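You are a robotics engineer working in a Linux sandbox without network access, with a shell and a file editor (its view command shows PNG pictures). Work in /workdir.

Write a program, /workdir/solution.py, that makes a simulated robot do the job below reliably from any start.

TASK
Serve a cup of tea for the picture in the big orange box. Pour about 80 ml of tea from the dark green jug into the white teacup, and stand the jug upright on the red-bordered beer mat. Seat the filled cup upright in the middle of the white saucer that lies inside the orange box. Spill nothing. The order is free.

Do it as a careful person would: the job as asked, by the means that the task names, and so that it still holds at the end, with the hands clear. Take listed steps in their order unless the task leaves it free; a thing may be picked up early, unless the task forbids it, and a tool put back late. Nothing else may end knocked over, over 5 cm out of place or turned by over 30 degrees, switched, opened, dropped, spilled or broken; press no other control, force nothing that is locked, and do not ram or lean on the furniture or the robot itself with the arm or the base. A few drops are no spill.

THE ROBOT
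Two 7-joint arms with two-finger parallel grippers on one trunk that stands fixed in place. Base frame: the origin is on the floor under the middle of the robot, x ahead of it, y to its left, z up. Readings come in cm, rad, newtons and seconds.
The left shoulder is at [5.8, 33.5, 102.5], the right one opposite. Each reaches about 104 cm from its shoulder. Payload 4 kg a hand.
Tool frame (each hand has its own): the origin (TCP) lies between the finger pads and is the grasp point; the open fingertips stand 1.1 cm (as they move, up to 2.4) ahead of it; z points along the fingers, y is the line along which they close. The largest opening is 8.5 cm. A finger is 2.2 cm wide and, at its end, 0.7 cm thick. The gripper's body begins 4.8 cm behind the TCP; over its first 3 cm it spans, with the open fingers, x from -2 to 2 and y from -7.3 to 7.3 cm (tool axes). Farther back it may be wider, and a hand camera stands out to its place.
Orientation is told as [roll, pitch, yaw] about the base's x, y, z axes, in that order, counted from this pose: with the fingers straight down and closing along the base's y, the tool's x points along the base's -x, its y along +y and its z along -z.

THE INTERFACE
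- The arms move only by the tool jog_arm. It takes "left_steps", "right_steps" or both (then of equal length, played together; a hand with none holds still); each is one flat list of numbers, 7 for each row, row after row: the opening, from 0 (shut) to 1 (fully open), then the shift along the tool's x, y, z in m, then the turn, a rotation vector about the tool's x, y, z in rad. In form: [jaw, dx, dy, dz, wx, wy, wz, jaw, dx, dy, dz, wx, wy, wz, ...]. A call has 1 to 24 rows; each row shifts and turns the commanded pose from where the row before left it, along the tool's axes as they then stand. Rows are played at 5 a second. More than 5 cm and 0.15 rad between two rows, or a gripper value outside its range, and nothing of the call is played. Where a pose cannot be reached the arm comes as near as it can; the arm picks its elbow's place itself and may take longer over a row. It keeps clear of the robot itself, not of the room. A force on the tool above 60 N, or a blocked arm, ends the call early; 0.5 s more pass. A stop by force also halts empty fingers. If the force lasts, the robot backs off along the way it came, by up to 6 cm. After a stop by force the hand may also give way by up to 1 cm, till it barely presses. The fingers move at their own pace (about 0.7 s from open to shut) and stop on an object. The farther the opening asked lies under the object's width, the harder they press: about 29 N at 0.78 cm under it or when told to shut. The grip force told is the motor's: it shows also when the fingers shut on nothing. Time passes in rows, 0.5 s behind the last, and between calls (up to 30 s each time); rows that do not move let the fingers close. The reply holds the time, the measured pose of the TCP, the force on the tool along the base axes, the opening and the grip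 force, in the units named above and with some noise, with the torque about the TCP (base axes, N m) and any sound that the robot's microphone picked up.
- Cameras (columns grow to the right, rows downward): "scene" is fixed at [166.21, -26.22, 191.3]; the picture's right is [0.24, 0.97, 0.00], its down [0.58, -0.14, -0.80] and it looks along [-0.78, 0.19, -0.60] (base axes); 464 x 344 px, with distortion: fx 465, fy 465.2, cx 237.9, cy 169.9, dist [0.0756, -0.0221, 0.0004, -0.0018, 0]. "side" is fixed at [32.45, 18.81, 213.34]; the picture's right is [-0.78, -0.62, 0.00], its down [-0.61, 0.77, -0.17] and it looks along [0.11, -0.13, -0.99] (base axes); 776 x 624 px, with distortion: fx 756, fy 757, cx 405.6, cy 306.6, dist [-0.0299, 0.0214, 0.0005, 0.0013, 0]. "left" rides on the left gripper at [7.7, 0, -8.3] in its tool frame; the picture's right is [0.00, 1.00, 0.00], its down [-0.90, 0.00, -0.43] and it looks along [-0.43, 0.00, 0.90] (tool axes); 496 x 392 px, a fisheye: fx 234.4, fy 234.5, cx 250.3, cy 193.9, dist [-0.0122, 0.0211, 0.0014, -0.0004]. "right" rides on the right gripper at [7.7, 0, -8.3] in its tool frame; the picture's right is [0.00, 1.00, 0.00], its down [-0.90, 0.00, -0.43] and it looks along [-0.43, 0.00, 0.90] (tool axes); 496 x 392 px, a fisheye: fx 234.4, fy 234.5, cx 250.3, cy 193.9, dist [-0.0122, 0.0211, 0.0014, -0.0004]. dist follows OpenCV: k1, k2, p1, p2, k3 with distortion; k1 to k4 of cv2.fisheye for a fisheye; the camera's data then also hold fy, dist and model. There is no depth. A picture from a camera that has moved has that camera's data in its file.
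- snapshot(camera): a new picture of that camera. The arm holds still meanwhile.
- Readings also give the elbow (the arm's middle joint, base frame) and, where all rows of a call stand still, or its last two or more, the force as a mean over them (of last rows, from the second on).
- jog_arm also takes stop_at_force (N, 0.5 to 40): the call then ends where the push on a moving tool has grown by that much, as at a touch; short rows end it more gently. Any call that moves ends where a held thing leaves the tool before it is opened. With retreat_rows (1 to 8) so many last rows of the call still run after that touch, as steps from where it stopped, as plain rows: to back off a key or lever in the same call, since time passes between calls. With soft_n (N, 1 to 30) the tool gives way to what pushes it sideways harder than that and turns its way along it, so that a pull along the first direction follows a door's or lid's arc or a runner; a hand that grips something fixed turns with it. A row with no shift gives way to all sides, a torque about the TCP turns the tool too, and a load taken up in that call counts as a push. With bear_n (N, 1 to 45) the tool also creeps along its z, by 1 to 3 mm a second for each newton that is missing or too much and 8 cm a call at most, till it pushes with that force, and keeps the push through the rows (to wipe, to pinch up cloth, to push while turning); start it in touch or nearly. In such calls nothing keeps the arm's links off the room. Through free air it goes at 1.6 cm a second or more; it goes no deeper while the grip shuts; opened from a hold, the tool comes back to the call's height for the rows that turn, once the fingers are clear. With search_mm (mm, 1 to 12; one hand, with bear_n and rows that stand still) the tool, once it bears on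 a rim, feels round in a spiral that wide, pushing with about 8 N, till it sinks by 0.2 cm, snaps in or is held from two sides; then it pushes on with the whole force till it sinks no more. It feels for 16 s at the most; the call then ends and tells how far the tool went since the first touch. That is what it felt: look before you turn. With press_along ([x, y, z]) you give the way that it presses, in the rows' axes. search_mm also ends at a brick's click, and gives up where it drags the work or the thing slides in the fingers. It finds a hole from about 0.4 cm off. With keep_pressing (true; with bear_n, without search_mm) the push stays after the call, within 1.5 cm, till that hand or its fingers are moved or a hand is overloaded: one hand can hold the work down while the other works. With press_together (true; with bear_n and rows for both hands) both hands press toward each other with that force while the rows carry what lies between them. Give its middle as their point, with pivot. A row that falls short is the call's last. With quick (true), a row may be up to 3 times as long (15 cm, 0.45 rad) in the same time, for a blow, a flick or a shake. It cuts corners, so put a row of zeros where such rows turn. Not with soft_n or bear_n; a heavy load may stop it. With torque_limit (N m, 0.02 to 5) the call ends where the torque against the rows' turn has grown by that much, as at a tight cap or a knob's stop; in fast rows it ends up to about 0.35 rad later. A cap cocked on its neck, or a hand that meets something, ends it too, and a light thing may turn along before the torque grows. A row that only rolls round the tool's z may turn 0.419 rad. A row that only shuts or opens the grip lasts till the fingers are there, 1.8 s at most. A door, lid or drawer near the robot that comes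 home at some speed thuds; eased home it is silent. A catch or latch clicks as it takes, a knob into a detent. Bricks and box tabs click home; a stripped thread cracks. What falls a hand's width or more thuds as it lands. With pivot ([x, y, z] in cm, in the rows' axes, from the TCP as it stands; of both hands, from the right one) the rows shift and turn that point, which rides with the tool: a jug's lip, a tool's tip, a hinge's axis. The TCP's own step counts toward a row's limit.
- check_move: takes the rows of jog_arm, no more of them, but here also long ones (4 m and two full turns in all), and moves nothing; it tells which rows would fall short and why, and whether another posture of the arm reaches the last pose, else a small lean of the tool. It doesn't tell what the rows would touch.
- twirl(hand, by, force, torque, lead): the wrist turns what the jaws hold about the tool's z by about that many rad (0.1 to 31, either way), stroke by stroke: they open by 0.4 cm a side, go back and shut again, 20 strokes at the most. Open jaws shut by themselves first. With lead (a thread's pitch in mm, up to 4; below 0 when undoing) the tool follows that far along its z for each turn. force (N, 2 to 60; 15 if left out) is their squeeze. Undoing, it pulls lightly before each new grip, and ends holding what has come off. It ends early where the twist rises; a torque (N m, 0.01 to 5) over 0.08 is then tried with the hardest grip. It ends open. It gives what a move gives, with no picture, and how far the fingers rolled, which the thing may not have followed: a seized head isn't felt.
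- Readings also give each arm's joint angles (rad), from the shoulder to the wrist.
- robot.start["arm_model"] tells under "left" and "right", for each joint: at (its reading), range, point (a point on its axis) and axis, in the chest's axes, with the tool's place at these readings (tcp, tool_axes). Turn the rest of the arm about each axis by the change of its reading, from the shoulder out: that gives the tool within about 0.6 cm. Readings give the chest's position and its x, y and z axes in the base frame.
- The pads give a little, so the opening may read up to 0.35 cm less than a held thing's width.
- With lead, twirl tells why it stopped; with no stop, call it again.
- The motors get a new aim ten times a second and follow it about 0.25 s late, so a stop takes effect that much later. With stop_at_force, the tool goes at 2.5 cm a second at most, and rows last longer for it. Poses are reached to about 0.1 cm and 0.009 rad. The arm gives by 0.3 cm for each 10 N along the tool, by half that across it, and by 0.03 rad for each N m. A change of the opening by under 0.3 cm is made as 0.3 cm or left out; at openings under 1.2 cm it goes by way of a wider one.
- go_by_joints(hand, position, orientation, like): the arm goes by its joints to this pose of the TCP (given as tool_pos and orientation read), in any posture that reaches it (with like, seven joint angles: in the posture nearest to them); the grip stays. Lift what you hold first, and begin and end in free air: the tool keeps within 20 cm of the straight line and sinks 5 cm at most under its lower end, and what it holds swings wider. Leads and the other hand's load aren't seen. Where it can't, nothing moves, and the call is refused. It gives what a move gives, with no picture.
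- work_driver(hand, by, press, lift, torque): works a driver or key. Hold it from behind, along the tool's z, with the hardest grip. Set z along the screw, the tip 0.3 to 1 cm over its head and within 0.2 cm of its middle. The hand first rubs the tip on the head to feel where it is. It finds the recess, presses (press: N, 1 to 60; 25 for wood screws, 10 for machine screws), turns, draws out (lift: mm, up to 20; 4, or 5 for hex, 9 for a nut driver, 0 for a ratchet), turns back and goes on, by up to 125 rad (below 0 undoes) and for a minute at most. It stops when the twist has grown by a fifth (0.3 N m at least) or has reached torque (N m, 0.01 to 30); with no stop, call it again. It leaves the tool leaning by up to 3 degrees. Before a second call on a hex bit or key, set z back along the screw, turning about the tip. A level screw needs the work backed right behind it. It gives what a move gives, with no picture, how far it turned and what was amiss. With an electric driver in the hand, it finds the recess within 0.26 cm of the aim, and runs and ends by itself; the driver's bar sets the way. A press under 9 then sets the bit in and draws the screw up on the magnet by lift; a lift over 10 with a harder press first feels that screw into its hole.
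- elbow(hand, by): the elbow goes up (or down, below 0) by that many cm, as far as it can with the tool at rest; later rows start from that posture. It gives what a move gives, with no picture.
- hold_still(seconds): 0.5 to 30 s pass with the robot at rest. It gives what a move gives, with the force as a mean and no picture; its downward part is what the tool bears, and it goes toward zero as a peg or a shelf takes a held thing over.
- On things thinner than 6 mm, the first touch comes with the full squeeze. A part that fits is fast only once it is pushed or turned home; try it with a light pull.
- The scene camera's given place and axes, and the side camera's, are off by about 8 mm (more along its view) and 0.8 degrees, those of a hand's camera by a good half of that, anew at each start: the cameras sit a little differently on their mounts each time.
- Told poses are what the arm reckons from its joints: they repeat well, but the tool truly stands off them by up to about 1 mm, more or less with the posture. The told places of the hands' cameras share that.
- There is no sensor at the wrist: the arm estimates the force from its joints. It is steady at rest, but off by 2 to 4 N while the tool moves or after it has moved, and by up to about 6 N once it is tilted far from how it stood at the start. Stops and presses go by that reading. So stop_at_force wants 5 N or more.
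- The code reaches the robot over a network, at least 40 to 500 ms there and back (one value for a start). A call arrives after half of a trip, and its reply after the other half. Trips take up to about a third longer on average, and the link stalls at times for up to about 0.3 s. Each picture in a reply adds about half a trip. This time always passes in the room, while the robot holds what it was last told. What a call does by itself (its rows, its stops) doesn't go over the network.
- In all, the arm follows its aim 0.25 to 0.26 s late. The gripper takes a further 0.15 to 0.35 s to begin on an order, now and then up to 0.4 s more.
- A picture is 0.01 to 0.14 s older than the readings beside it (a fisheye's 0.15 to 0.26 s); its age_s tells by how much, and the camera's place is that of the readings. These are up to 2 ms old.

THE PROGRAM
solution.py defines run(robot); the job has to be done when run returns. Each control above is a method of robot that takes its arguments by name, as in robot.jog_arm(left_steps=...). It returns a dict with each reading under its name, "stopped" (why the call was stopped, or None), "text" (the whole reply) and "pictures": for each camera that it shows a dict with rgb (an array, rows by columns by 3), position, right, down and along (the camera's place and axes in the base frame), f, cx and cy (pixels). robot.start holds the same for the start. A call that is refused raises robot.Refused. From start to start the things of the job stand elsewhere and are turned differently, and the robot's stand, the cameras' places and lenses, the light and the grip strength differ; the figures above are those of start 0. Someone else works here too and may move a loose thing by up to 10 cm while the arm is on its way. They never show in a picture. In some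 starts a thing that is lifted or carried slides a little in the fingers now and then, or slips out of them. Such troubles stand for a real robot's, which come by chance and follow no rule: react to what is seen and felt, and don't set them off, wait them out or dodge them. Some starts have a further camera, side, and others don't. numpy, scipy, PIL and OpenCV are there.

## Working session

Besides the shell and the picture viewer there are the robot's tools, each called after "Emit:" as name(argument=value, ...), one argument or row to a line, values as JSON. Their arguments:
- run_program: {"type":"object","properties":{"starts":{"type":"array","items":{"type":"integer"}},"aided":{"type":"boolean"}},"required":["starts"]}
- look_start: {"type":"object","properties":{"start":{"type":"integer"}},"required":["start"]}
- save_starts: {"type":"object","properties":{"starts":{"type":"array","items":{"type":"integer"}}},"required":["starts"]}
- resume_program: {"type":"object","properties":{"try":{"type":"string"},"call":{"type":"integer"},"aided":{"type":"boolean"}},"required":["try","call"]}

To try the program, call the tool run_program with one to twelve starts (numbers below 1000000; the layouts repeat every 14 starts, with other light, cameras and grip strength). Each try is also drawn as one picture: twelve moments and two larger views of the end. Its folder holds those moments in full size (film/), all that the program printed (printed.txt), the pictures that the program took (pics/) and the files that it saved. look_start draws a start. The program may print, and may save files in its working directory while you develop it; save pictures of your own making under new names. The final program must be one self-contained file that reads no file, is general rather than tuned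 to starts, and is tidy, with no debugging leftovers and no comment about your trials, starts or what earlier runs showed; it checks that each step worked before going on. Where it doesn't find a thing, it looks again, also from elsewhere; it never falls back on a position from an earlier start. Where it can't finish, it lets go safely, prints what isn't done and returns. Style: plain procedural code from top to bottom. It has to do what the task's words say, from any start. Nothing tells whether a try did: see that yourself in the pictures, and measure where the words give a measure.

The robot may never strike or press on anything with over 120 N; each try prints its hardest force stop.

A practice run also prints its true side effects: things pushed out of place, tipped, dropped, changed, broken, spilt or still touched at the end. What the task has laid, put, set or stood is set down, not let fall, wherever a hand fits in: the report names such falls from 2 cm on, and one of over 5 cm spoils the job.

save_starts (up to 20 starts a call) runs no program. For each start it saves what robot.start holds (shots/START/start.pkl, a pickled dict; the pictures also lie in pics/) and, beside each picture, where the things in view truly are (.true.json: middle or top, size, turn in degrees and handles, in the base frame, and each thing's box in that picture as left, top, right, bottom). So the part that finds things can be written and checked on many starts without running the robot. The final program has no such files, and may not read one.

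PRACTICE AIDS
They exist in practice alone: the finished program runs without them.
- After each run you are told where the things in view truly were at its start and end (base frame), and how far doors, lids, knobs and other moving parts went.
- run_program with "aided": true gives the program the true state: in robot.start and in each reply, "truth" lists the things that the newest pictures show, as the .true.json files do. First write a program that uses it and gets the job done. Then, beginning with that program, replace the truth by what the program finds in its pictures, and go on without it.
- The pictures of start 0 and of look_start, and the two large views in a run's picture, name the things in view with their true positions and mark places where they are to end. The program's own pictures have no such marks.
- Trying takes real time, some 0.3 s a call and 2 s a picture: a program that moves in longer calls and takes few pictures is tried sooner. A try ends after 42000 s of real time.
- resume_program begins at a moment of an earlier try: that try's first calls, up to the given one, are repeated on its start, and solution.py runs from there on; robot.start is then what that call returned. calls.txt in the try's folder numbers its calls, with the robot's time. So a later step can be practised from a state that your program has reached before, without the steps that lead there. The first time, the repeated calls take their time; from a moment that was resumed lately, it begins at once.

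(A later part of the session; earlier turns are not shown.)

```bash
cd /workdir && wc -l src/*.py && cat build.sh && ls
```

```text
  117 src/a_head.py
  163 src/b_arm.py
  440 src/c_plan.py
   89 src/d_move.py
  136 src/e_see.py
  189 src/f_find.py
  187 src/g_look.py
  225 src/h_job.py
 1546 total
#!/bin/sh
cd /workdir
python - "$@" <<'P'
import glob,sys
s='\n\n\n'.join(open(f).read().strip('\n') for f in sorted(glob.glob('src/[a-y]_*.py')))+'\n'
if 'final' not in sys.argv: s+=open('devrun.py').read()
open('solution.py','w').write(s);compile(s,'solution.py','exec');print(s.count('\n'),'lines')
P
build.sh
c1.py
c2.py
c3.py
c4.py
c5.py
c6.py
c7.py
d1.py
d2.py
d3.py
d4.py
d5.py
d6.py
devlib.py
devrun.py
dv.py
e1.py
e2.py
e3.py
e4.py
e5.py
e6.py
e7.py
ed.py
ed1.py
ed2.py
ed3.py
ed4.py
ed5.py
ed6.py
ed7.py
fake.py
g1.py
g2.py
g3.py
h1.py
h2.py
h3.py
h4.py
h5.py
k1.py
k2.py
k3.py
k4.py
k5.py
k6.py
k7.py
kin.py
l2.py
l3.py
l4.py
l5.py
lib0.py
lv.py
lv2.py
m1.py
mont.py
my
p1.py
p2.py
p3.py
p4.py
pics
q1.py
q10.py
q11.py
q2.py
q3.py
q4.py
q5.py
q6.py
q7.py
q8.py
q9.py
r1.py
r2.py
r3.py
runs
s1.py
s2.py
s3.py
shots
show.py
sol_017.py
solution.py
src
src_bak1
src_bak2
src_bak3
start0
t2.py
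tl.py
truth.py
v1.py
v10.py
v2.py
v3.py
v4.py
v5.py
v6.py
v7.py
v8.py
v9.py
w1.py
w2.py
w3.py
w4.py
y1.py
y2.py
y3.py
y4.py
y5.py
```

```bash
cd /workdir && cat src/a_head.py src/e_see.py
```

```text
"""Pour 80 ml of tea, stand the jug on the beer mat and seat the cup on the saucer in the box.

Lengths are in cm and angles in rad, in the robot's base frame. A pose is a 4 x 4 matrix.
A thing's own frame has its origin under the middle of its foot and its x axis toward its handle.
"""
import contextlib
import itertools

import cv2
import numpy as np
from scipy.sparse.csgraph import dijkstra
from scipy.spatial.transform import Rotation

WANTED_ML, ENOUGH_ML, AFTERFLOW_ML = 80.0, 73.0, 2.0
ON_MAT, ON_SAUCER = 1.3, 0.7  # how far off the middle the jug and the cup may seem to stand

# The counter and the box. The box's frame: origin on the counter under the middle of the
# opening that faces the robot, x into the box, y to the left. The box narrows to the back.
COUNTER_Z = 94.0
BOX_DEPTH, BOX_HALF, BOX_BACK_HALF, BOX_WALL = 43.3, 28.4, 20.0, 1.2
BOX_UNDERSIDE, BOX_FLOOR, BOX_TOP = 5.0, 6.4, 44.9

# The things. Profiles give the radius at heights over the foot.
CUP_HEIGHT, CUP_RADIUS = 6.2, 4.05
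ML_PER_CM, EMPTY_DEPTH = 40.0, 5.58
JUG_HEIGHT, JUG_RADIUS = 8.6, 3.65
JUG_LIP = np.array([-3.8, 0.0, 8.55])
MAT_SIDE, MAT_HEIGHT = 9.4, 0.2
SAUCER_RADIUS, SAUCER_HEIGHT, SAUCER_WELL = 7.4, 2.4, 0.5

HANDS = ("left", "right")
FINGERS_DOWN = np.diag([-1.0, 1.0, -1.0, 1.0])
CARRY_HEIGHT = 1.5
CHANCE = np.random.default_rng(0)


class Trouble(Exception):
    """A step did not work; the job goes on from a new look if it can."""


# ---------------------------------------------------------------- poses

def other(hand):
    return HANDS[1 - HANDS.index(hand)]


def shift(x=0.0, y=0.0, z=0.0):
    x, y, z = np.broadcast_arrays(x, y, z)
    pose = np.tile(np.eye(4), x.shape + (1, 1))
    pose[..., 0, 3], pose[..., 1, 3], pose[..., 2, 3] = x, y, z
    return pose


def spin(axis, angle):
    """Turn about the x, y or z axis (0, 1 or 2)."""
    pose = np.tile(np.eye(4), np.shape(angle) + (1, 1))
    i, j = (axis + 1) % 3, (axis + 2) % 3
    pose[..., i, i] = pose[..., j, j] = np.cos(angle)
    pose[..., j, i], pose[..., i, j] = np.sin(angle), -np.sin(angle)
    return pose


def upright(x, y, z, yaw):
    return shift(x, y, z) @ spin(2, yaw)


def small_motion(six):
    """Pose from a shift and a rotation vector."""
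    six = np.asarray(six, float)
    pose = shift(*np.moveaxis(six[..., :3], -1, 0))
    pose[..., :3, :3] = Rotation.from_rotvec(six[..., 3:]).as_matrix()
    return pose


def apply(pose, points):
    return points @ np.swapaxes(pose[..., :3, :3], -1, -2) + pose[..., None, :3, 3]


def rotation_vector(turn):
    axis = np.stack([turn[..., 2, 1] - turn[..., 1, 2], turn[..., 0, 2] - turn[..., 2, 0],
                     turn[..., 1, 0] - turn[..., 0, 1]], -1) / 2
    sine = np.linalg.norm(axis, axis=-1, keepdims=True)
    cosine = (turn[..., 0, 0] + turn[..., 1, 1] + turn[..., 2, 2] - 1)[..., None] / 2
    return axis * np.arctan2(sine, cosine) / np.maximum(sine, 1e-12)


def yaw_of(pose):
    return np.arctan2(pose[..., 1, 0], pose[..., 0, 0])


def tilt_of(pose):
    return np.arccos(np.clip(pose[..., 2, 2], -1, 1))


def wrap(angle):
    return (angle + np.pi) % (2 * np.pi) - np.pi


def apart(a, b):
    """Level distance between two poses."""
    return np.linalg.norm(a[..., :2, 3] - b[..., :2, 3], axis=-1)


def leaning_hand(heading, lean):
    """Tool axes with the fingers leaning from straight down toward heading, the camera on top."""
    return spin(2, heading) @ spin(1, -lean) @ spin(2, np.pi) @ FINGERS_DOWN


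def between(a, b, step=1.5, turn=0.06):
    """Poses on the straight way from a (left out) to b."""
    vector = Rotation.from_matrix(a[:3, :3].T @ b[:3, :3]).as_rotvec()
    way = b[:3, 3] - a[:3, 3]
    count = int(max(1, np.ceil(np.linalg.norm(way) / step), np.ceil(np.linalg.norm(vector) / turn)))
    return np.array([shift(*way * k) @ a @ small_motion([0, 0, 0, *vector * k])
                     for k in np.arange(1, count + 1) / count])


# ---------------------------------------------------------------- seeing
# A model of a thing is a list of cues. A cue is a line of points on the thing, with two offsets
# across that line as the camera sees it; the colour at the first offset should exceed that at the
# second in a given sense. Colours are logarithms, so exposure and colour cast drop out.

LIGHTER, REDDER = np.array([0.33, 0.34, 0.33]), np.array([1.0, -2.0, 1.0])
GREENER, WHITER, ORANGER = np.array([-1.0, 1.0, 0.0]), np.array([-1.0, 0.3, 0.7]), np.array([1.0, -0.6, -0.15])


def read_view(picture):
    eye = shift(*picture["position"])
    eye[:3, :3] = Rotation.from_matrix(np.transpose([picture[axis] for axis in ("right", "down", "along")])).as_matrix()
    colour = np.log(cv2.GaussianBlur(picture["rgb"].astype(np.float32), (0, 0), 0.7) + 10)
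    lens = [picture["f"], picture.get("fy", picture["f"]), picture["cx"], picture["cy"]]
    return {"eye": eye, "colour": colour, "lens": np.float32(lens), "bend": np.float32(picture.get("dist", [0] * 5)),
            "fisheye": picture.get("model") == "fisheye", "depth": np.full(colour.shape[:2], 1000, np.float32)}


def project(view, points):
    """Pixels of points that are given in the camera's frame."""
    x, y, z = np.moveaxis(points.astype(np.float32), -1, 0)
    k = view["bend"]
    if view["fisheye"]:
        radius = np.hypot(x, y) + 1e-6
        angle = np.arctan2(radius, z)
        square = angle * angle
        scale = angle * (1 + square * (k[0] + square * (k[1] + square * (k[2] + square * k[3])))) / radius
        u, v, outside = x * scale, y * scale, angle > 1.04
    else:
        x, y = x / np.maximum(z, 1), y / np.maximum(z, 1)
        square = x * x + y * y
        scale = 1 + square * (k[0] + square * (k[1] + square * k[4]))
        u = x * scale + 2 * k[2] * x * y + k[3] * (square + 2 * x * x)
        v = y * scale + 2 * k[3] * x * y + k[2] * (square + 2 * y * y)
        outside = square > 1.2
    fx, fy, cx, cy = view["lens"]
    return np.where(outside, np.float32(-9), u * fx + cx), v * fy + cy


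def hide(view, balls):
    """The view with what lies behind these balls marked as hidden."""
    fx, fy, cx, cy = view["lens"]
    rows, columns = view["depth"].shape
    u, v = np.meshgrid((np.arange(1.5, columns, 4) - cx) / fx, (np.arange(1.5, rows, 4) - cy) / fy)
    radius = np.hypot(u, v) + 1e-6
    angle = radius if view["fisheye"] else np.arctan(radius)
    rays = np.stack([np.sin(angle) * u / radius, np.sin(angle) * v / radius, np.cos(angle)], -1)
    centres = apply(np.linalg.inv(view["eye"]), balls[:, :3])
    along, distance = rays @ centres.T, np.linalg.norm(centres, axis=1)
    met = (along > 0) & (distance ** 2 - along ** 2 < balls[:, 3] ** 2) & (distance > balls[:, 3])
    depth = np.where(met, distance, 1000).min(-1).astype(np.float32)
    return dict(view, depth=cv2.resize(depth, (columns, rows), interpolation=cv2.INTER_NEAREST))


def colour_at(view, points):
    """Colours at rows of points in the camera's frame; nan where they are hidden or out of the picture."""
    u, v = project(view, points)
    colour = cv2.remap(view["colour"], u, v, cv2.INTER_LINEAR, borderValue=[np.nan] * 3)
    colour[cv2.remap(view["depth"], u, v, cv2.INTER_NEAREST) ** 2 < (points * points).sum(-1)] = np.nan
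    return colour


def ring(radius, z, count=36, start=0.0, end=2 * np.pi):
    angle = start + (end - start) * (np.arange(count) + 0.5) / count
    return (np.c_[radius * np.cos(angle), radius * np.sin(angle), np.full(count, z)],
            np.c_[-np.sin(angle), np.cos(angle), np.zeros(count)])


def line(corners, step):
    points, tangents = [], []
    for a, b in itertools.pairwise(np.array(corners, float)):
        count = int(np.ceil(np.linalg.norm(b - a) / step))
        points += [a + (b - a) * (k + 0.5) / count for k in range(count)]
        tangents += [(b - a) / np.linalg.norm(b - a)] * count
    return np.array(points), np.array(tangents)


def agreement(view, cues, poses):
    """How well each cue is borne out (-1 to 1) at each pose, and how much of it is in sight."""
    poses = (np.linalg.inv(view["eye"]) @ poses).astype(np.float32)
    scores, seen = [], []
    for (points, tangents), first, second, sense, clear in cues:
        points = apply(poses, np.float32(points))
        across = np.cross(np.float32(tangents) @ np.swapaxes(poses[:, :3, :3], 1, 2), -points)
        across /= np.sqrt((across * across).sum(-1, keepdims=True)) + 1e-6
        here, there = colour_at(view, points + first * across), colour_at(view, points + second * across)
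        step = np.abs(here - there) @ np.float32(LIGHTER) if sense is None else (here - there) @ np.float32(sense)
        visible = np.isfinite(step)
        step = np.where(visible, step / (np.abs(step) + clear), 0)
        seen.append(visible.mean(1))
        scores.append(step.mean(1) / np.maximum(seen[-1], 0.5))
    return np.transpose(scores), np.transpose(seen)


def rated(view, cues, poses):
    return np.concatenate([agreement(view, cues, poses[k:k + 4000])[0].mean(1) for k in range(0, len(poses), 4000)])


def settle(rate, pose, spread, count=240):
    """The pose near this one that rates best, by sampling ever closer round the best samples."""
    middle, scatter = np.zeros(6), np.diag(np.square(spread))
    for _ in range(7):
        trials = CHANCE.multivariate_normal(middle, scatter, count, method="eigh")
        best = trials[np.argsort(-rate(pose @ small_motion(trials)))[:count // 10]]
        middle, scatter = best.mean(0), 1.3 * np.cov(best.T) + 0.08 * scatter
    return pose @ small_motion(middle)


def finger_cues(slack):
    """Edges of the open hand as its camera sees them, and the dark holes in its links; in the tool's frame."""
    edges = [[(1.1, 4.88, 0.26), (1.1, 4.88, 1.01), (1.1, 4.2, 1.01), (-1.1, 4.2, 1.01), (-1.1, 4.2, -2.34)],
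             [(1.1, 4.28, 0.7), (1.1, 4.28, -2.5)], [(1.35, 3.33, -4.28), (1.35, 2.18, -5.58)],
             [(1.6, 3.09, -6.35), (1.6, 4.02, -5.28)],
             [(1.75, 5.55, -3.98), (1.75, 6.03, -3.76), (1.75, 6.46, -3.89), (1.75, 6.6, -4.36), (1.75, 6.49, -5.4)],
             [(0.2, 2.36, -4.92), (0.95, 1.54, -4.92), (1.4, 1.4, -4.92), (1.38, 0.73, -4.92), (1.0, 0, -4.92)]]
    points, tangents = (part[:, ::-1] for part in ring(slack + 0.03, 0.0, 6))
    cues = []
    for mirror in ([1, 1, 1], [1, -1, 1]):
        cues += [(line(np.multiply(edge, mirror), 0.3), slack, -slack, None, 0.25) for edge in edges]
        cues += [((points + np.multiply(hole, mirror), tangents), -slack, slack, LIGHTER, 0.25)
                 for hole in ((1.35, 3.19, -5.37), (1.35, 2.58, -6.08))]
    return cues


def camera_error(view):
    """How the hand seems displaced in its camera's picture; the view is in the tool's frame."""
    usual = np.array([0.5, 0.5, 0.5, 0.008, 0.008, 0.008])

    def rate(poses, slack=0.07):
        unusual = np.square(np.c_[poses[:, :3, 3], rotation_vector(poses)] / usual).sum(1)
        return rated(view, finger_cues(slack), poses) - 0.003 * unusual

    grid = shift(*np.meshgrid(*[np.arange(-1.65, 1.7, 0.15)] * 3)).reshape(-1, 4, 4)
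    return settle(rate, grid[rate(grid, 0.12).argmax()], usual * [0.25, 0.25, 0.25, 0.6, 0.6, 1], 200)
```

```bash
cd /workdir && cat src/f_find.py
```

```text
# ---------------------------------------------------------------- finding

# Half of the jug's rim, from the handle to the lip.
JUG_RIM = np.array([(3.06, 0), (2.83, 1.18), (2.16, 2.17), (1.18, 2.85), (0, 3.09), (-1.0, 2.9), (-2.0, 2.3),
                    (-3.0, 1.37), (-3.55, 0.65), (-3.8, 0.15)])
JUG_OUTLINE = np.r_[JUG_RIM, JUG_RIM[::-1] * [1, -1]] @ [[1, 0, -0.065], [0, 1, 0]] + [0, 0, 8.35]
HANDLES = {"jug": [(3.5, 0, 7.85), (4.8, 0, 8.0), (5.7, 0, 7.4), (6.15, 0, 6.3), (5.9, 0, 4.3)],
           "cup": [(4.4, 0, 5.0), (5.6, 0, 5.3), (6.6, 0, 4.7), (6.95, 0, 3.6), (6.4, 0, 2.4)]}
AIM_ERRORS = 0.013 * np.array([(x + y / 2, 0.87 * y) for x in range(-3, 4) for y in range(-3, 4) if abs(x + y) < 4])
DEBUG = []
SURE = {"jug": 0.36, "cup": 0.24, "mat": 0.45, "saucer": 0.52}


def body_cues(name, slack):
    """What tells where the thing stands; slack is how far off (cm) it may be tried."""
    count = 24 if slack > 0.25 else 60
    if name == "cup":
        rim = ring(3.9, 6.05, count)
        return [(rim, 0, -0.2 - 2 * slack, REDDER, 0.4), (rim, 0, 0.2 + 2 * slack, REDDER, 0.4)]
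    if name == "jug":
        rim = ring(2.87, 8.5, count)
        return [(rim, 0.15 - slack, 0.15 + slack, GREENER - 0.5 * LIGHTER, 0.3), (rim, -0.3, 1.5, GREENER - 0.5 * LIGHTER, 0.3),
                (rim, 0, -0.25 - 2 * slack, LIGHTER + 0.5 * GREENER, 0.25), (rim, -2.0, 1.5, -LIGHTER, 0.4)]
    if name == "saucer":
        rim = ring(7.2, 2.25, count)
        return [(rim, -0.1 - slack, -0.1 + slack, None, 0.15), (rim, -0.9, 0.9, WHITER, 0.2)]
    square = np.array([(1, -1, 0), (1, 1, 0), (-1, 1, 0), (-1, -1, 0), (1, -1, 0)])
    border, edge = (line(square * half + [0, 0, MAT_HEIGHT], 8 * half / count) for half in (3.8, 4.65))
    return [(border, 0, -0.3 - 2 * slack, REDDER - LIGHTER, 0.2), (edge, -slack - 0.1, slack + 0.1, WHITER + LIGHTER, 0.4)]


def turn_cues(name, slack):
    """What tells how a jug or cup is turned."""
    handle = line(HANDLES[name], 0.3)
    sense = GREENER - 0.5 * LIGHTER if name == "jug" else WHITER + 0.5 * LIGHTER
    cues = [(handle, 0, side * (0.45 + 2 * slack), sense, 0.3) for side in (1, -1)]
    if name == "jug":
        spout = line(JUG_OUTLINE[6:-6], 0.3)
        cues.append((spout, -slack, slack, sense, 0.3))
    return cues


def peaks(poses, scores, count, gap):
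    """The best poses, no two of them nearer than gap."""
    found = []
    while len(found) < count and scores.max() > -9:
        found.append(poses[np.argmax(scores)])
        scores = np.where(apart(poses, found[-1]) < gap, -9, scores)
    return found


def sharpness(view, pose):
    """How fine a step (cm) the view shows at that pose."""
    return np.clip(np.linalg.norm(pose[:3, 3] - view["eye"][:3, 3]) / 250, 0.08, 0.24)


def find(view, name, places):
    """The thing's likeliest pose near these poses, and how sure that is."""
    if name == "mat":
        places = np.concatenate([places @ spin(2, yaw) for yaw in np.arange(6) * np.pi / 12])
    results, turn = [], 0.1 * (name == "mat")
    for pose in peaks(places, rated(view, body_cues(name, 0.35), places), 4, 2.5):
        for slack, spread in ((0.24, [0.5, 0.5, 0, 0, 0, turn]), (sharpness(view, pose), [0.1, 0.1, 0, 0, 0, turn / 3])):
            cues = body_cues(name, slack)
            pose = settle(lambda poses: rated(view, cues, poses), pose, spread, 100)
        scores, seen = agreement(view, cues, pose[None])
        results.append((pose, (scores.mean() + scores.min()) / 2 * (0.3 + 0.7 * seen.min())))
    return max(results, key=lambda result: result[1])


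def find_turn(view, name, pose, known):
    """The jug's or cup's pose, turned as its handle shows. A known yaw gives way only to plain evidence."""
    turns = np.radians(np.arange(-180, 180, 1.5))
    scores, seen = np.mean(agreement(view, turn_cues(name, sharpness(view, pose)), pose @ spin(2, turns)), 2)
    best = np.argmax(scores + known * (np.abs(turns) < 0.3) * (0.4 - 0.28 * seen[len(turns) // 2]))
    return pose if known and scores[best] < 0.3 else pose @ spin(2, turns[best])


def box_edges(step):
    """Each edge of the box: a point on it, the normals of the two faces that meet there, and its line."""
    corners = np.array([(x, side * half, z) for x, half in ((0, BOX_HALF), (BOX_DEPTH, BOX_BACK_HALF))
                        for side in (-1, 1) for z in (BOX_UNDERSIDE, BOX_TOP)])
    faces = [(0, 1, 3, 2), (4, 6, 7, 5), (0, 4, 5, 1), (2, 3, 7, 6), (0, 2, 6, 4), (1, 5, 7, 3)]
    normals = {}
    for face in faces:
        for a, b in itertools.pairwise(face + face[:1]):
            normals[a, b] = np.cross(corners[face[1]] - corners[face[0]], corners[face[2]] - corners[face[1]])
    return [(corners[a], normals[a, b], normals[b, a], line(corners[[a, b]], step)) for a, b in normals if a < b]


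def box_score(views, poses, slack, step, creases=0.0):
    """How well the views show the box's edges at these poses. Along its outline it is more orange than what lies round it."""
    total = np.zeros(len(poses))
    for view in views:
        eye = (np.linalg.inv(poses) @ view["eye"])[:, :3, 3]
        for centre, first, second, edge in box_edges(step):
            first, second = (eye - centre) @ first > 0, (eye - centre) @ second > 0
            for weight, sense, usual in ((1.0 * first - second, ORANGER, 0.0), (creases * first * second, None, 0.2)):
                rows = np.flatnonzero(weight)
                if len(rows):
                    score, seen = agreement(view, [(edge, -slack, slack, sense, 0.2)], poses[rows])
                    total[rows] += weight[rows] * (score * np.maximum(seen, 0.5) - usual * seen)[:, 0]
    return total


def box_cover(views, poses):
    """How orange the views show the box's boards at these poses."""
    boards = np.float32([(x, (BOX_HALF + (BOX_BACK_HALF - BOX_HALF) * x / BOX_DEPTH) * y, z)
                         for x in np.linspace(3, BOX_DEPTH - 3, 5) for y in np.linspace(-1, 1, 6)
                         for z in np.linspace(BOX_FLOOR, BOX_TOP, 5 if abs(y) == 1 else 2)])
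    total = 0.0
    for view in views:
        colour = colour_at(view, apply(np.float32(np.linalg.inv(view["eye"]) @ poses), boards))
        orange = np.nan_to_num(np.tanh(4.4 * (colour @ np.float32(ORANGER) - 1.72)))
        total = total + (4 * orange - np.abs(orange)).mean(1)
    return total


def places_round(pose, xs, ys, z, step=0.6):
    x, y = np.meshgrid(np.arange(*xs, step), np.arange(*ys, step))
    return pose @ shift(x.ravel(), y.ravel(), z - pose[2, 3])


def box_match(views, poses, slack):
    """The box's score in all the views. A fixed camera's aim is a little off, so it may be corrected at a price."""
    total = 0.0
    for view in views:
        errors = np.zeros((1, 2)) if view["fisheye"] else AIM_ERRORS
        aims = view["eye"] @ small_motion(np.pad(errors, ((0, 0), (3, 1)))) @ np.linalg.inv(view["eye"])
        scores = box_score([view], (aims[:, None] @ poses).reshape(-1, 4, 4), slack, 6.0, 1.0).reshape(len(aims), -1)
        total = total + (scores - 400 * np.square(errors).sum(1, keepdims=True)).max(0)
    return total


def find_box(views):
    """The box's pose and how sure it is. Its outline is matched; a saucer inside tells its opening from its side."""
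    floor = places_round(np.eye(4), (0, 120), (-120, 120), COUNTER_Z + BOX_FLOOR, 1.0)
    saucer = sum(cv2.dilate(rated(view, body_cues("saucer", 0.45), floor).reshape(240, 120), np.ones((13, 13))).clip(0.25)
                 - 0.25 for view in views)

    def saucer_score(poses):
        x, y = (poses @ shift(BOX_DEPTH / 4))[:, :2, 3].astype(int).T
        return saucer[(y + 120).clip(0, 239), x.clip(0, 119)]

    x, y, yaw = np.meshgrid(np.arange(10, 111, 4.0), np.arange(-100, 101, 4.0), np.radians(np.arange(-84, 85, 6.0)))
    poses = upright(x.ravel(), y.ravel(), COUNTER_Z, yaw.ravel()) @ shift(-BOX_DEPTH / 2)
    poses = poses[np.linalg.inv(poses)[:, 0, 3] < -15]
    found = np.array([settle(lambda trials: box_match(views, trials, 1.5) + box_cover(views, trials), pose, [3, 3, 0, 0, 0, 0.06], 50)
                      for pose in peaks(poses, box_score(views, poses, 3.5, 7.0) + box_cover(views, poses) + saucer_score(poses), 10, 6.0)])
    scores = box_match(views, found, 1.5), saucer_score(found), box_cover(views, found)
    DEBUG.append((found, *scores))
    scores = scores[0] + 3 * scores[1] + scores[2]
    return settle(lambda trials: box_match(views, trials, 0.8), found[scores.argmax()], [1, 1, 0, 0, 0, 0.02], 80), scores.max()


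def fit_box(views, pose, rough):
    """The box's pose near this one that fits these close views, and that keeps near the rough one where they tell little."""
    def rate(poses):
        return box_score(views, poses, 0.4, 3.0) - 0.015 * apart(poses, rough) ** 2 - 40 * yaw_of(np.linalg.inv(rough) @ poses) ** 2

    return settle(rate, pose, [1.5, 1.5, 0, 0, 0, 0.03], 160)


def fit_rim(view, name, pose):
    """The pose near this one, at any height, that best fits the rim of a jug or cup close by; and how well."""
    for slack, spread, count in ((0.3, 0.6, 400), (0.07, 0.15, 200)):
        cues = body_cues(name, slack) if name == "cup" else [(line(JUG_OUTLINE[1:-1], 0.25), -slack, slack, GREENER, 0.3)]
        pose = settle(lambda poses: rated(view, cues, poses), pose, [spread, spread, spread, 0, 0, 0], count)
    return pose, rated(view, cues, pose[None])[0]


def tea_in_cup(view, cup):
    """The tea (ml) by how far under the rim it darkens the cup's far wall; None unless both its edge and its tint are plain."""
    cup, _ = fit_rim(view, "cup", cup)
    x, y = (np.linalg.inv(cup) @ view["eye"])[:2, 3]
    arc = ring(1.0, 0.0, 40, np.arctan2(-y, -x) - 0.9, np.arctan2(-y, -x) + 0.9)[0]
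    z = np.arange(-1.5, 6.6, 0.02)
    wall = arc * (3.53 + 0.028 * z[:, None, None]) + z[:, None, None] * [0, 0, 1]
    red, green, _ = np.moveaxis(np.nan_to_num(colour_at(view, apply(np.linalg.inv(view["eye"]) @ cup, wall))), -1, 0)
    tint = np.median((red - green)[z < 0.3]) - np.median((red - green)[np.abs(z - 4.8) < 0.8])
    light = cv2.GaussianBlur(np.exp(green), (1, 0), 0, sigmaY=3)
    slope = np.gradient(light, z, axis=0)
    edge = np.median(slope / np.roll(light, -12, 0), 1) * (np.abs(z - 3.0) < 2.2)
    if edge.max() < 0.7 or tint < 0.2:
        return None
    near = np.abs(z - z[edge.argmax()]) < 0.3
    level = z[np.argmax((slope / light[near][-1]).mean(1) * near)]
    rim = z[np.argmin((slope / light[z > 5.5][0]).mean(1) * (z > 5.6))]
    return ML_PER_CM * (EMPTY_DEPTH - rim + level)
```

```bash
cd /workdir && cat src/g_look.py src/d_move.py
```

```text
# ---------------------------------------------------------------- looking

THINGS = ("jug", "cup", "mat", "saucer")
# Each thing's rim: its radius, its height, and how steeply (the sine) a view must come down on it to be of use.
RIMS = {"jug": (JUG_RADIUS, JUG_HEIGHT, 0.6), "cup": (CUP_RADIUS, CUP_HEIGHT, 0.5),
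        "mat": (MAT_SIDE / 2, MAT_HEIGHT, 0.45), "saucer": (SAUCER_RADIUS, SAUCER_HEIGHT, 0.45)}
# Where to look, in the box's frame: beside the box, and inside it.
COUNTER_SPOTS = np.array([(18, 56, 0), (30, 48, 0), (10, 70, 0), (32, 70, 0), (6, 44, 0), (18, -56, 0), (18, 56, 0)])
BOX_SPOTS = np.array([(11, 0, 0), (14, 6, 0), (14, -6, 0), (22, 0, 0)]) + [0, 0, BOX_FLOOR]


def body_balls(world):
    """Balls that cover the whole robot."""
    return np.concatenate([rest_of_robot(world, hand) for hand in HANDS])


def fixed_view(robot, world, camera):
    """A new view from a fixed camera, with the robot itself hidden."""
    return hide(read_view(robot.snapshot(camera=camera)["pictures"][camera]), body_balls(world))


def locate_box(robot, world):
    """Find the box in all cameras' pictures, or else draw the hands back and look again; get the hands clear of it."""
    for _ in range(4):
        close = [hide(hand_view(robot, world, hand), body_balls(world)) for hand in HANDS]
        fixed = {camera: fixed_view(robot, world, camera) for camera in world["fixed_cameras"]}
        box, score = find_box(close + list(fixed.values()))
        if score > 2.5:
            seen = settle(lambda poses: box_score([fixed["scene"]], poses, 1.0, 3.0), box, [1.5, 1.5, 0, 0, 0, 0.02], 80)
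            world.update(box=box, rough_box=box, box_views=close, watch=(fixed["scene"], seen))
            world["lost"].discard("box")
            for hand in HANDS:
                draw_back(robot, world, hand)
            return
        for hand in HANDS:
            glide(robot, world, hand, [shift(-3) @ world["tool"][hand]], step=0.5, stop_at_force=6)
    raise Trouble("the orange box is not to be found")


def check_box(robot, world):
    """The box stands loose. It has moved if its outline is no longer where the fixed camera saw it."""
    (first, box), now = world["watch"], fixed_view(robot, world, "scene")
    depth = np.minimum(first["depth"], now["depth"])
    before, after = (box_score([dict(view, depth=depth)], box[None], 1.0, 2.0)[0] for view in (first, now))
    if after < 0.6 * before - 0.1:
        world["lost"] |= {"box", "saucer"}
        raise Trouble("the box has been moved")


def hand_view(robot, world, hand):
    """A new view from the hand's camera, from where that truly sits."""
    view = read_view(robot.snapshot(camera=hand)["pictures"][hand])
    return dict(view, eye=view["eye"] @ np.linalg.inv(world["seat"][hand]) @ world["true_seat"][hand])


def doubt_of(view, name, places):
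    """How poorly the view tells about the thing at these places: the farther and the flatter, the worse."""
    _, height, steep = RIMS[name]
    offset = view["eye"][:3, 3] - places[..., :3, 3] - [0, 0, height]
    distance = np.linalg.norm(offset, axis=-1)
    return np.where(offset[..., 2] > steep * distance, distance ** 2 / np.maximum(offset[..., 2], 1), np.inf)


def in_sight(world, view, name, places, doubt):
    """At which of these places the view would show the thing with less than that doubt, and not behind the box."""
    points = places[:, :3, 3] + [0, 0, 2]
    return (doubt_of(view, name, places) < doubt) & (line_of_sight(world, view["eye"][:3, 3], points) > 0.8)


def plain_to_see(world, view, name):
    """Whether the view would show all of the thing well if it still stood where it did."""
    outline = world[name] @ shift(*ring(RIMS[name][0], 0.0, 8)[0].T)
    seen = agreement(view, body_cues(name, 0.35), world[name][None])[1]
    return seen.min() > 0.9 and in_sight(world, view, name, outline, 55).all()


def search_areas(world, name, gone):
    """Where the thing may stand, and how sure a find there must be: where it stood, round there, and if lost, anywhere."""
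    if name in world:
        for half, sure in ((0.61, 0.8 * SURE[name]), (13, SURE[name] + 0.1 * (not gone))):
            yield places_round(world[name], (-half, half), (-half, half), world[name][2, 3]), sure
    if name in world["lost"] and name != "saucer":
        yield places_round(world["box"], (-4, 52), (-96, 96), COUNTER_Z), SURE[name] + 0.02
    if name in world["lost"] and name in ("cup", "saucer"):
        yield places_round(world["box"], (3, 36), (-20, 20), COUNTER_Z + BOX_FLOOR + SAUCER_WELL * (name == "cup")), SURE[name]


def note_thing(world, view, name):
    """Bring a thing's pose up to date from a view; if it should be plain to see and isn't, it counts as lost."""
    lost = name in world["lost"]
    gone, pose, margin = lost or plain_to_see(world, view, name), None, 0.0
    for places, sure in search_areas(world, name, gone):
        places = places[in_sight(world, view, name, places, 80 if lost else 60)]
        if len(places) and margin < 0.15:
            found, score = find(view, name, places)
            if score - sure > margin and doubt_of(view, name, found) < 85:
                pose, margin = found, score - sure
    if pose is None:
        world["lost"] |= {name} if gone else set()
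        return
    doubt = doubt_of(view, name, pose)
    if lost or doubt < world["doubt"][name] + 10 or apart(pose, world[name]) > 0.6 + doubt / 25:
        if name in HANDLES:
            pose = find_turn(view, name, upright(*pose[:3, 3], yaw_of(world.get(name, pose))), name in world)
        world[name], world["doubt"][name] = pose, doubt
        world["lost"].discard(name)


def note_things(world, view):
    """Look for all things but the held one. The robot and what it holds hide them; jug and cup hide the mat."""
    held = world["held"] and world["held"]["thing"]
    balls = [body_balls(world)] + [placed(BALLS[held], held_pose(world)) for _ in BALLS.keys() & {held}]
    for name in THINGS:
        if name == "mat":
            balls += [placed(BALLS[tall], world[tall]) for tall in BALLS.keys() - world["lost"] - {held}]
        if name != held:
            note_thing(world, hide(view, np.concatenate(balls)), name)


def look(robot, world, hand):
    view = hand_view(robot, world, hand)
    if world["held"]:
        check_grip(world, view)
    note_things(world, view)
    return view


def look_round(robot, world, hand):
    """Look at the things and at the box. A view from the empty hand also helps to place the box."""
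    check_box(robot, world)
    view = look(robot, world, hand)
    if not world["held"]:
        world["box_views"].append(hide(view, body_balls(world)))
        world["box"] = fit_box(world["box_views"], world["box"], world["rough_box"])


def held_pose(world):
    return world["tool"][world["held"]["hand"]] @ np.linalg.inv(world["held"]["grasp"])


def check_grip(world, view):
    """The jug tapers, so the opening tells when it slides. The cup's slide is seen, and allowed for."""
    held = world["held"]
    pose, score = fit_rim(view, held["thing"], held_pose(world))
    offset = (np.linalg.inv(held_pose(world)) @ pose)[:3, 3]
    narrowed = abs(world["width"][held["hand"]] - held["width"])
    if held["thing"] == "jug":
        if narrowed > 0.1 or np.linalg.norm(offset[:2]) > 1.2:
            raise Trouble("the jug has slid in the fingers")
    elif narrowed > 0.6 or score < 0.25:
        raise Trouble("the cup is not where it was in the fingers")
    elif np.linalg.norm(offset - held.setdefault("offset", offset)) > 0.35:
        held["grasp"] = shift(*held["offset"] - offset) @ held["grasp"]
        held["slid"] += np.linalg.norm(offset - held["offset"])


def look_at(robot, world, target):
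    """Bring a hand's camera to where it sees the target well, each time from another side, and look."""
    inside = target[2] > COUNTER_Z + 3
    leans, distance = ((52, 40, 64), 22) if inside else ((12, 27, 42), 32)
    options = []
    for hand in HANDS:
        joints, scores = plan_vantage(left_to(world, hand), hand, target, leans, distance)
        options += [(score + CHANCE.uniform(0, 1) + (hand == world["hand"]), hand, posture)
                    for posture, score in zip(joints, scores)]
    if options:
        _, hand, posture = max(options, key=lambda option: option[0])
        take_turn(robot, world, hand)
        travel(robot, world, hand, posture)
        look_round(robot, world, hand)


def take_turn(robot, world, hand):
    """Get the other arm out of this one's way."""
    world["hand"] = hand
    park(robot, world, other(hand))


def survey(robot, world):
    """Look for whatever is lost: where it was last seen, then from place to place."""
    for name in THINGS:
        targets = list(apply(world["box"], BOX_SPOTS if name == "saucer" else COUNTER_SPOTS))
        for target in [world[name][:3, 3]] + targets if name in world else targets:
            if name in world["lost"]:
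                look_at(robot, world, target)
    if world["lost"]:
        raise Trouble("not to be found: " + ", ".join(sorted(world["lost"])))
# ---------------------------------------------------------------- moving

OPEN, SHUT = 1.0, 0.0


def take_in(world, reply):
    """Note the readings of a reply."""
    for hand in HANDS:
        if hand + "_tool_pos" in reply:
            tool = shift(*reply[hand + "_tool_pos"])
            tool[:3, :3] = Rotation.from_euler("xyz", reply[hand + "_orientation"]).as_matrix()
            world["tool"][hand] = tool @ FINGERS_DOWN
            world["joints"][hand] = np.array(reply[hand + "_joint angles"])
            world["width"][hand] = reply[hand + "_width"]
    return reply


def play(robot, world, hand, poses, **options):
    """Move the tool through the poses, a row for each. Returns why it was stopped, or None."""
    for first in range(0, len(poses), 24):
        rows, last = [], world["tool"][hand]
        for pose in poses[first:first + 24]:
            step = np.linalg.inv(last) @ pose
            rows += [world["jaw"][hand], *(step[:3, 3] / 100), *rotation_vector(step)]
            last = pose
        reply = take_in(world, robot.jog_arm(**{hand + "_steps": [float(x) for x in rows]}, **options))
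        if reply["stopped"]:
            return reply["stopped"]
        if miss(world["tool"][hand], last) > 2.0:
            raise Trouble(f"the {hand} hand fell short of its aim")
    return None


def glide(robot, world, hand, poses, step=1.5, turn=0.06, **options):
    """Move the tool in straight lines through the poses, if the arm has room for that."""
    rows, last = [], world["tool"][hand]
    for pose in poses:
        rows += list(between(last, pose, step, turn))
        last = pose
    stopped = play(robot, world, hand, rows, **options)
    if stopped:
        raise Trouble(f"the {hand} hand was stopped: {stopped}")


def set_jaw(robot, world, hand, opening):
    world["jaw"][hand] = opening
    play(robot, world, hand, [world["tool"][hand]] * 5)


def swing(robot, world, hand, end):
    """Bring the arm to a posture in a straight line of its joints."""
    begin = world["joints"][hand]
    count = int(np.ceil(np.abs(end - begin).max() / 0.7))
    for k in range(1, count + 1):
        joints = begin + (end - begin) * k / count
        (tool,), (points,), _ = forward(world["arms"][hand], joints[None])
        angles = Rotation.from_matrix((tool @ FINGERS_DOWN)[:3, :3]).as_euler("xyz")
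        reply = take_in(world, robot.go_by_joints(hand=hand, position=tool[:3, 3].tolist(),
                                                  orientation=angles.tolist(), like=joints.tolist()))
        if reply["stopped"] or np.linalg.norm(reply[hand + "_elbow"] - points[3]) > 3.5:
            raise Trouble(f"the {hand} arm did not reach its posture: {reply['stopped']}")


def travel(robot, world, hand, goal):
    """Bring the empty hand to a posture, round whatever is in the way: widely if it can, and anew if the robot refuses."""
    for spare in (3.0, 1.5, 0.5, 0.5):
        route = joint_route(world, hand, goal, spare)
        if route:
            with contextlib.suppress(robot.Refused):
                for end in route:
                    swing(robot, world, hand, end)
                return
    raise Trouble(f"no clear way for the {hand} arm")


def draw_back(robot, world, hand):
    """Draw a hand that is close to the box straight away from it, by the way on which it gets clear soonest."""
    way, heading = np.meshgrid(np.arange(13.0), np.arange(16) * np.pi / 8)
    tools = shift(way * np.cos(heading), way * np.sin(heading)) @ world["tool"][hand]
    gaps = gap_to_box(world["box"], apply(tools, HAND_BALLS[:, :3])) - HAND_BALLS[:, 3]
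    lack = np.square(np.minimum(gaps - 6, 0)).sum(-1)
    best = lack.sum(1).argmin()
    if lack[best, 0] > 0:
        glide(robot, world, hand, [tools[best, lack[best].argmin()]], step=0.8)


def park(robot, world, hand):
    if np.abs(parking(world, hand) - world["joints"][hand]).max() > 0.25:
        travel(robot, world, hand, parking(world, hand))
```

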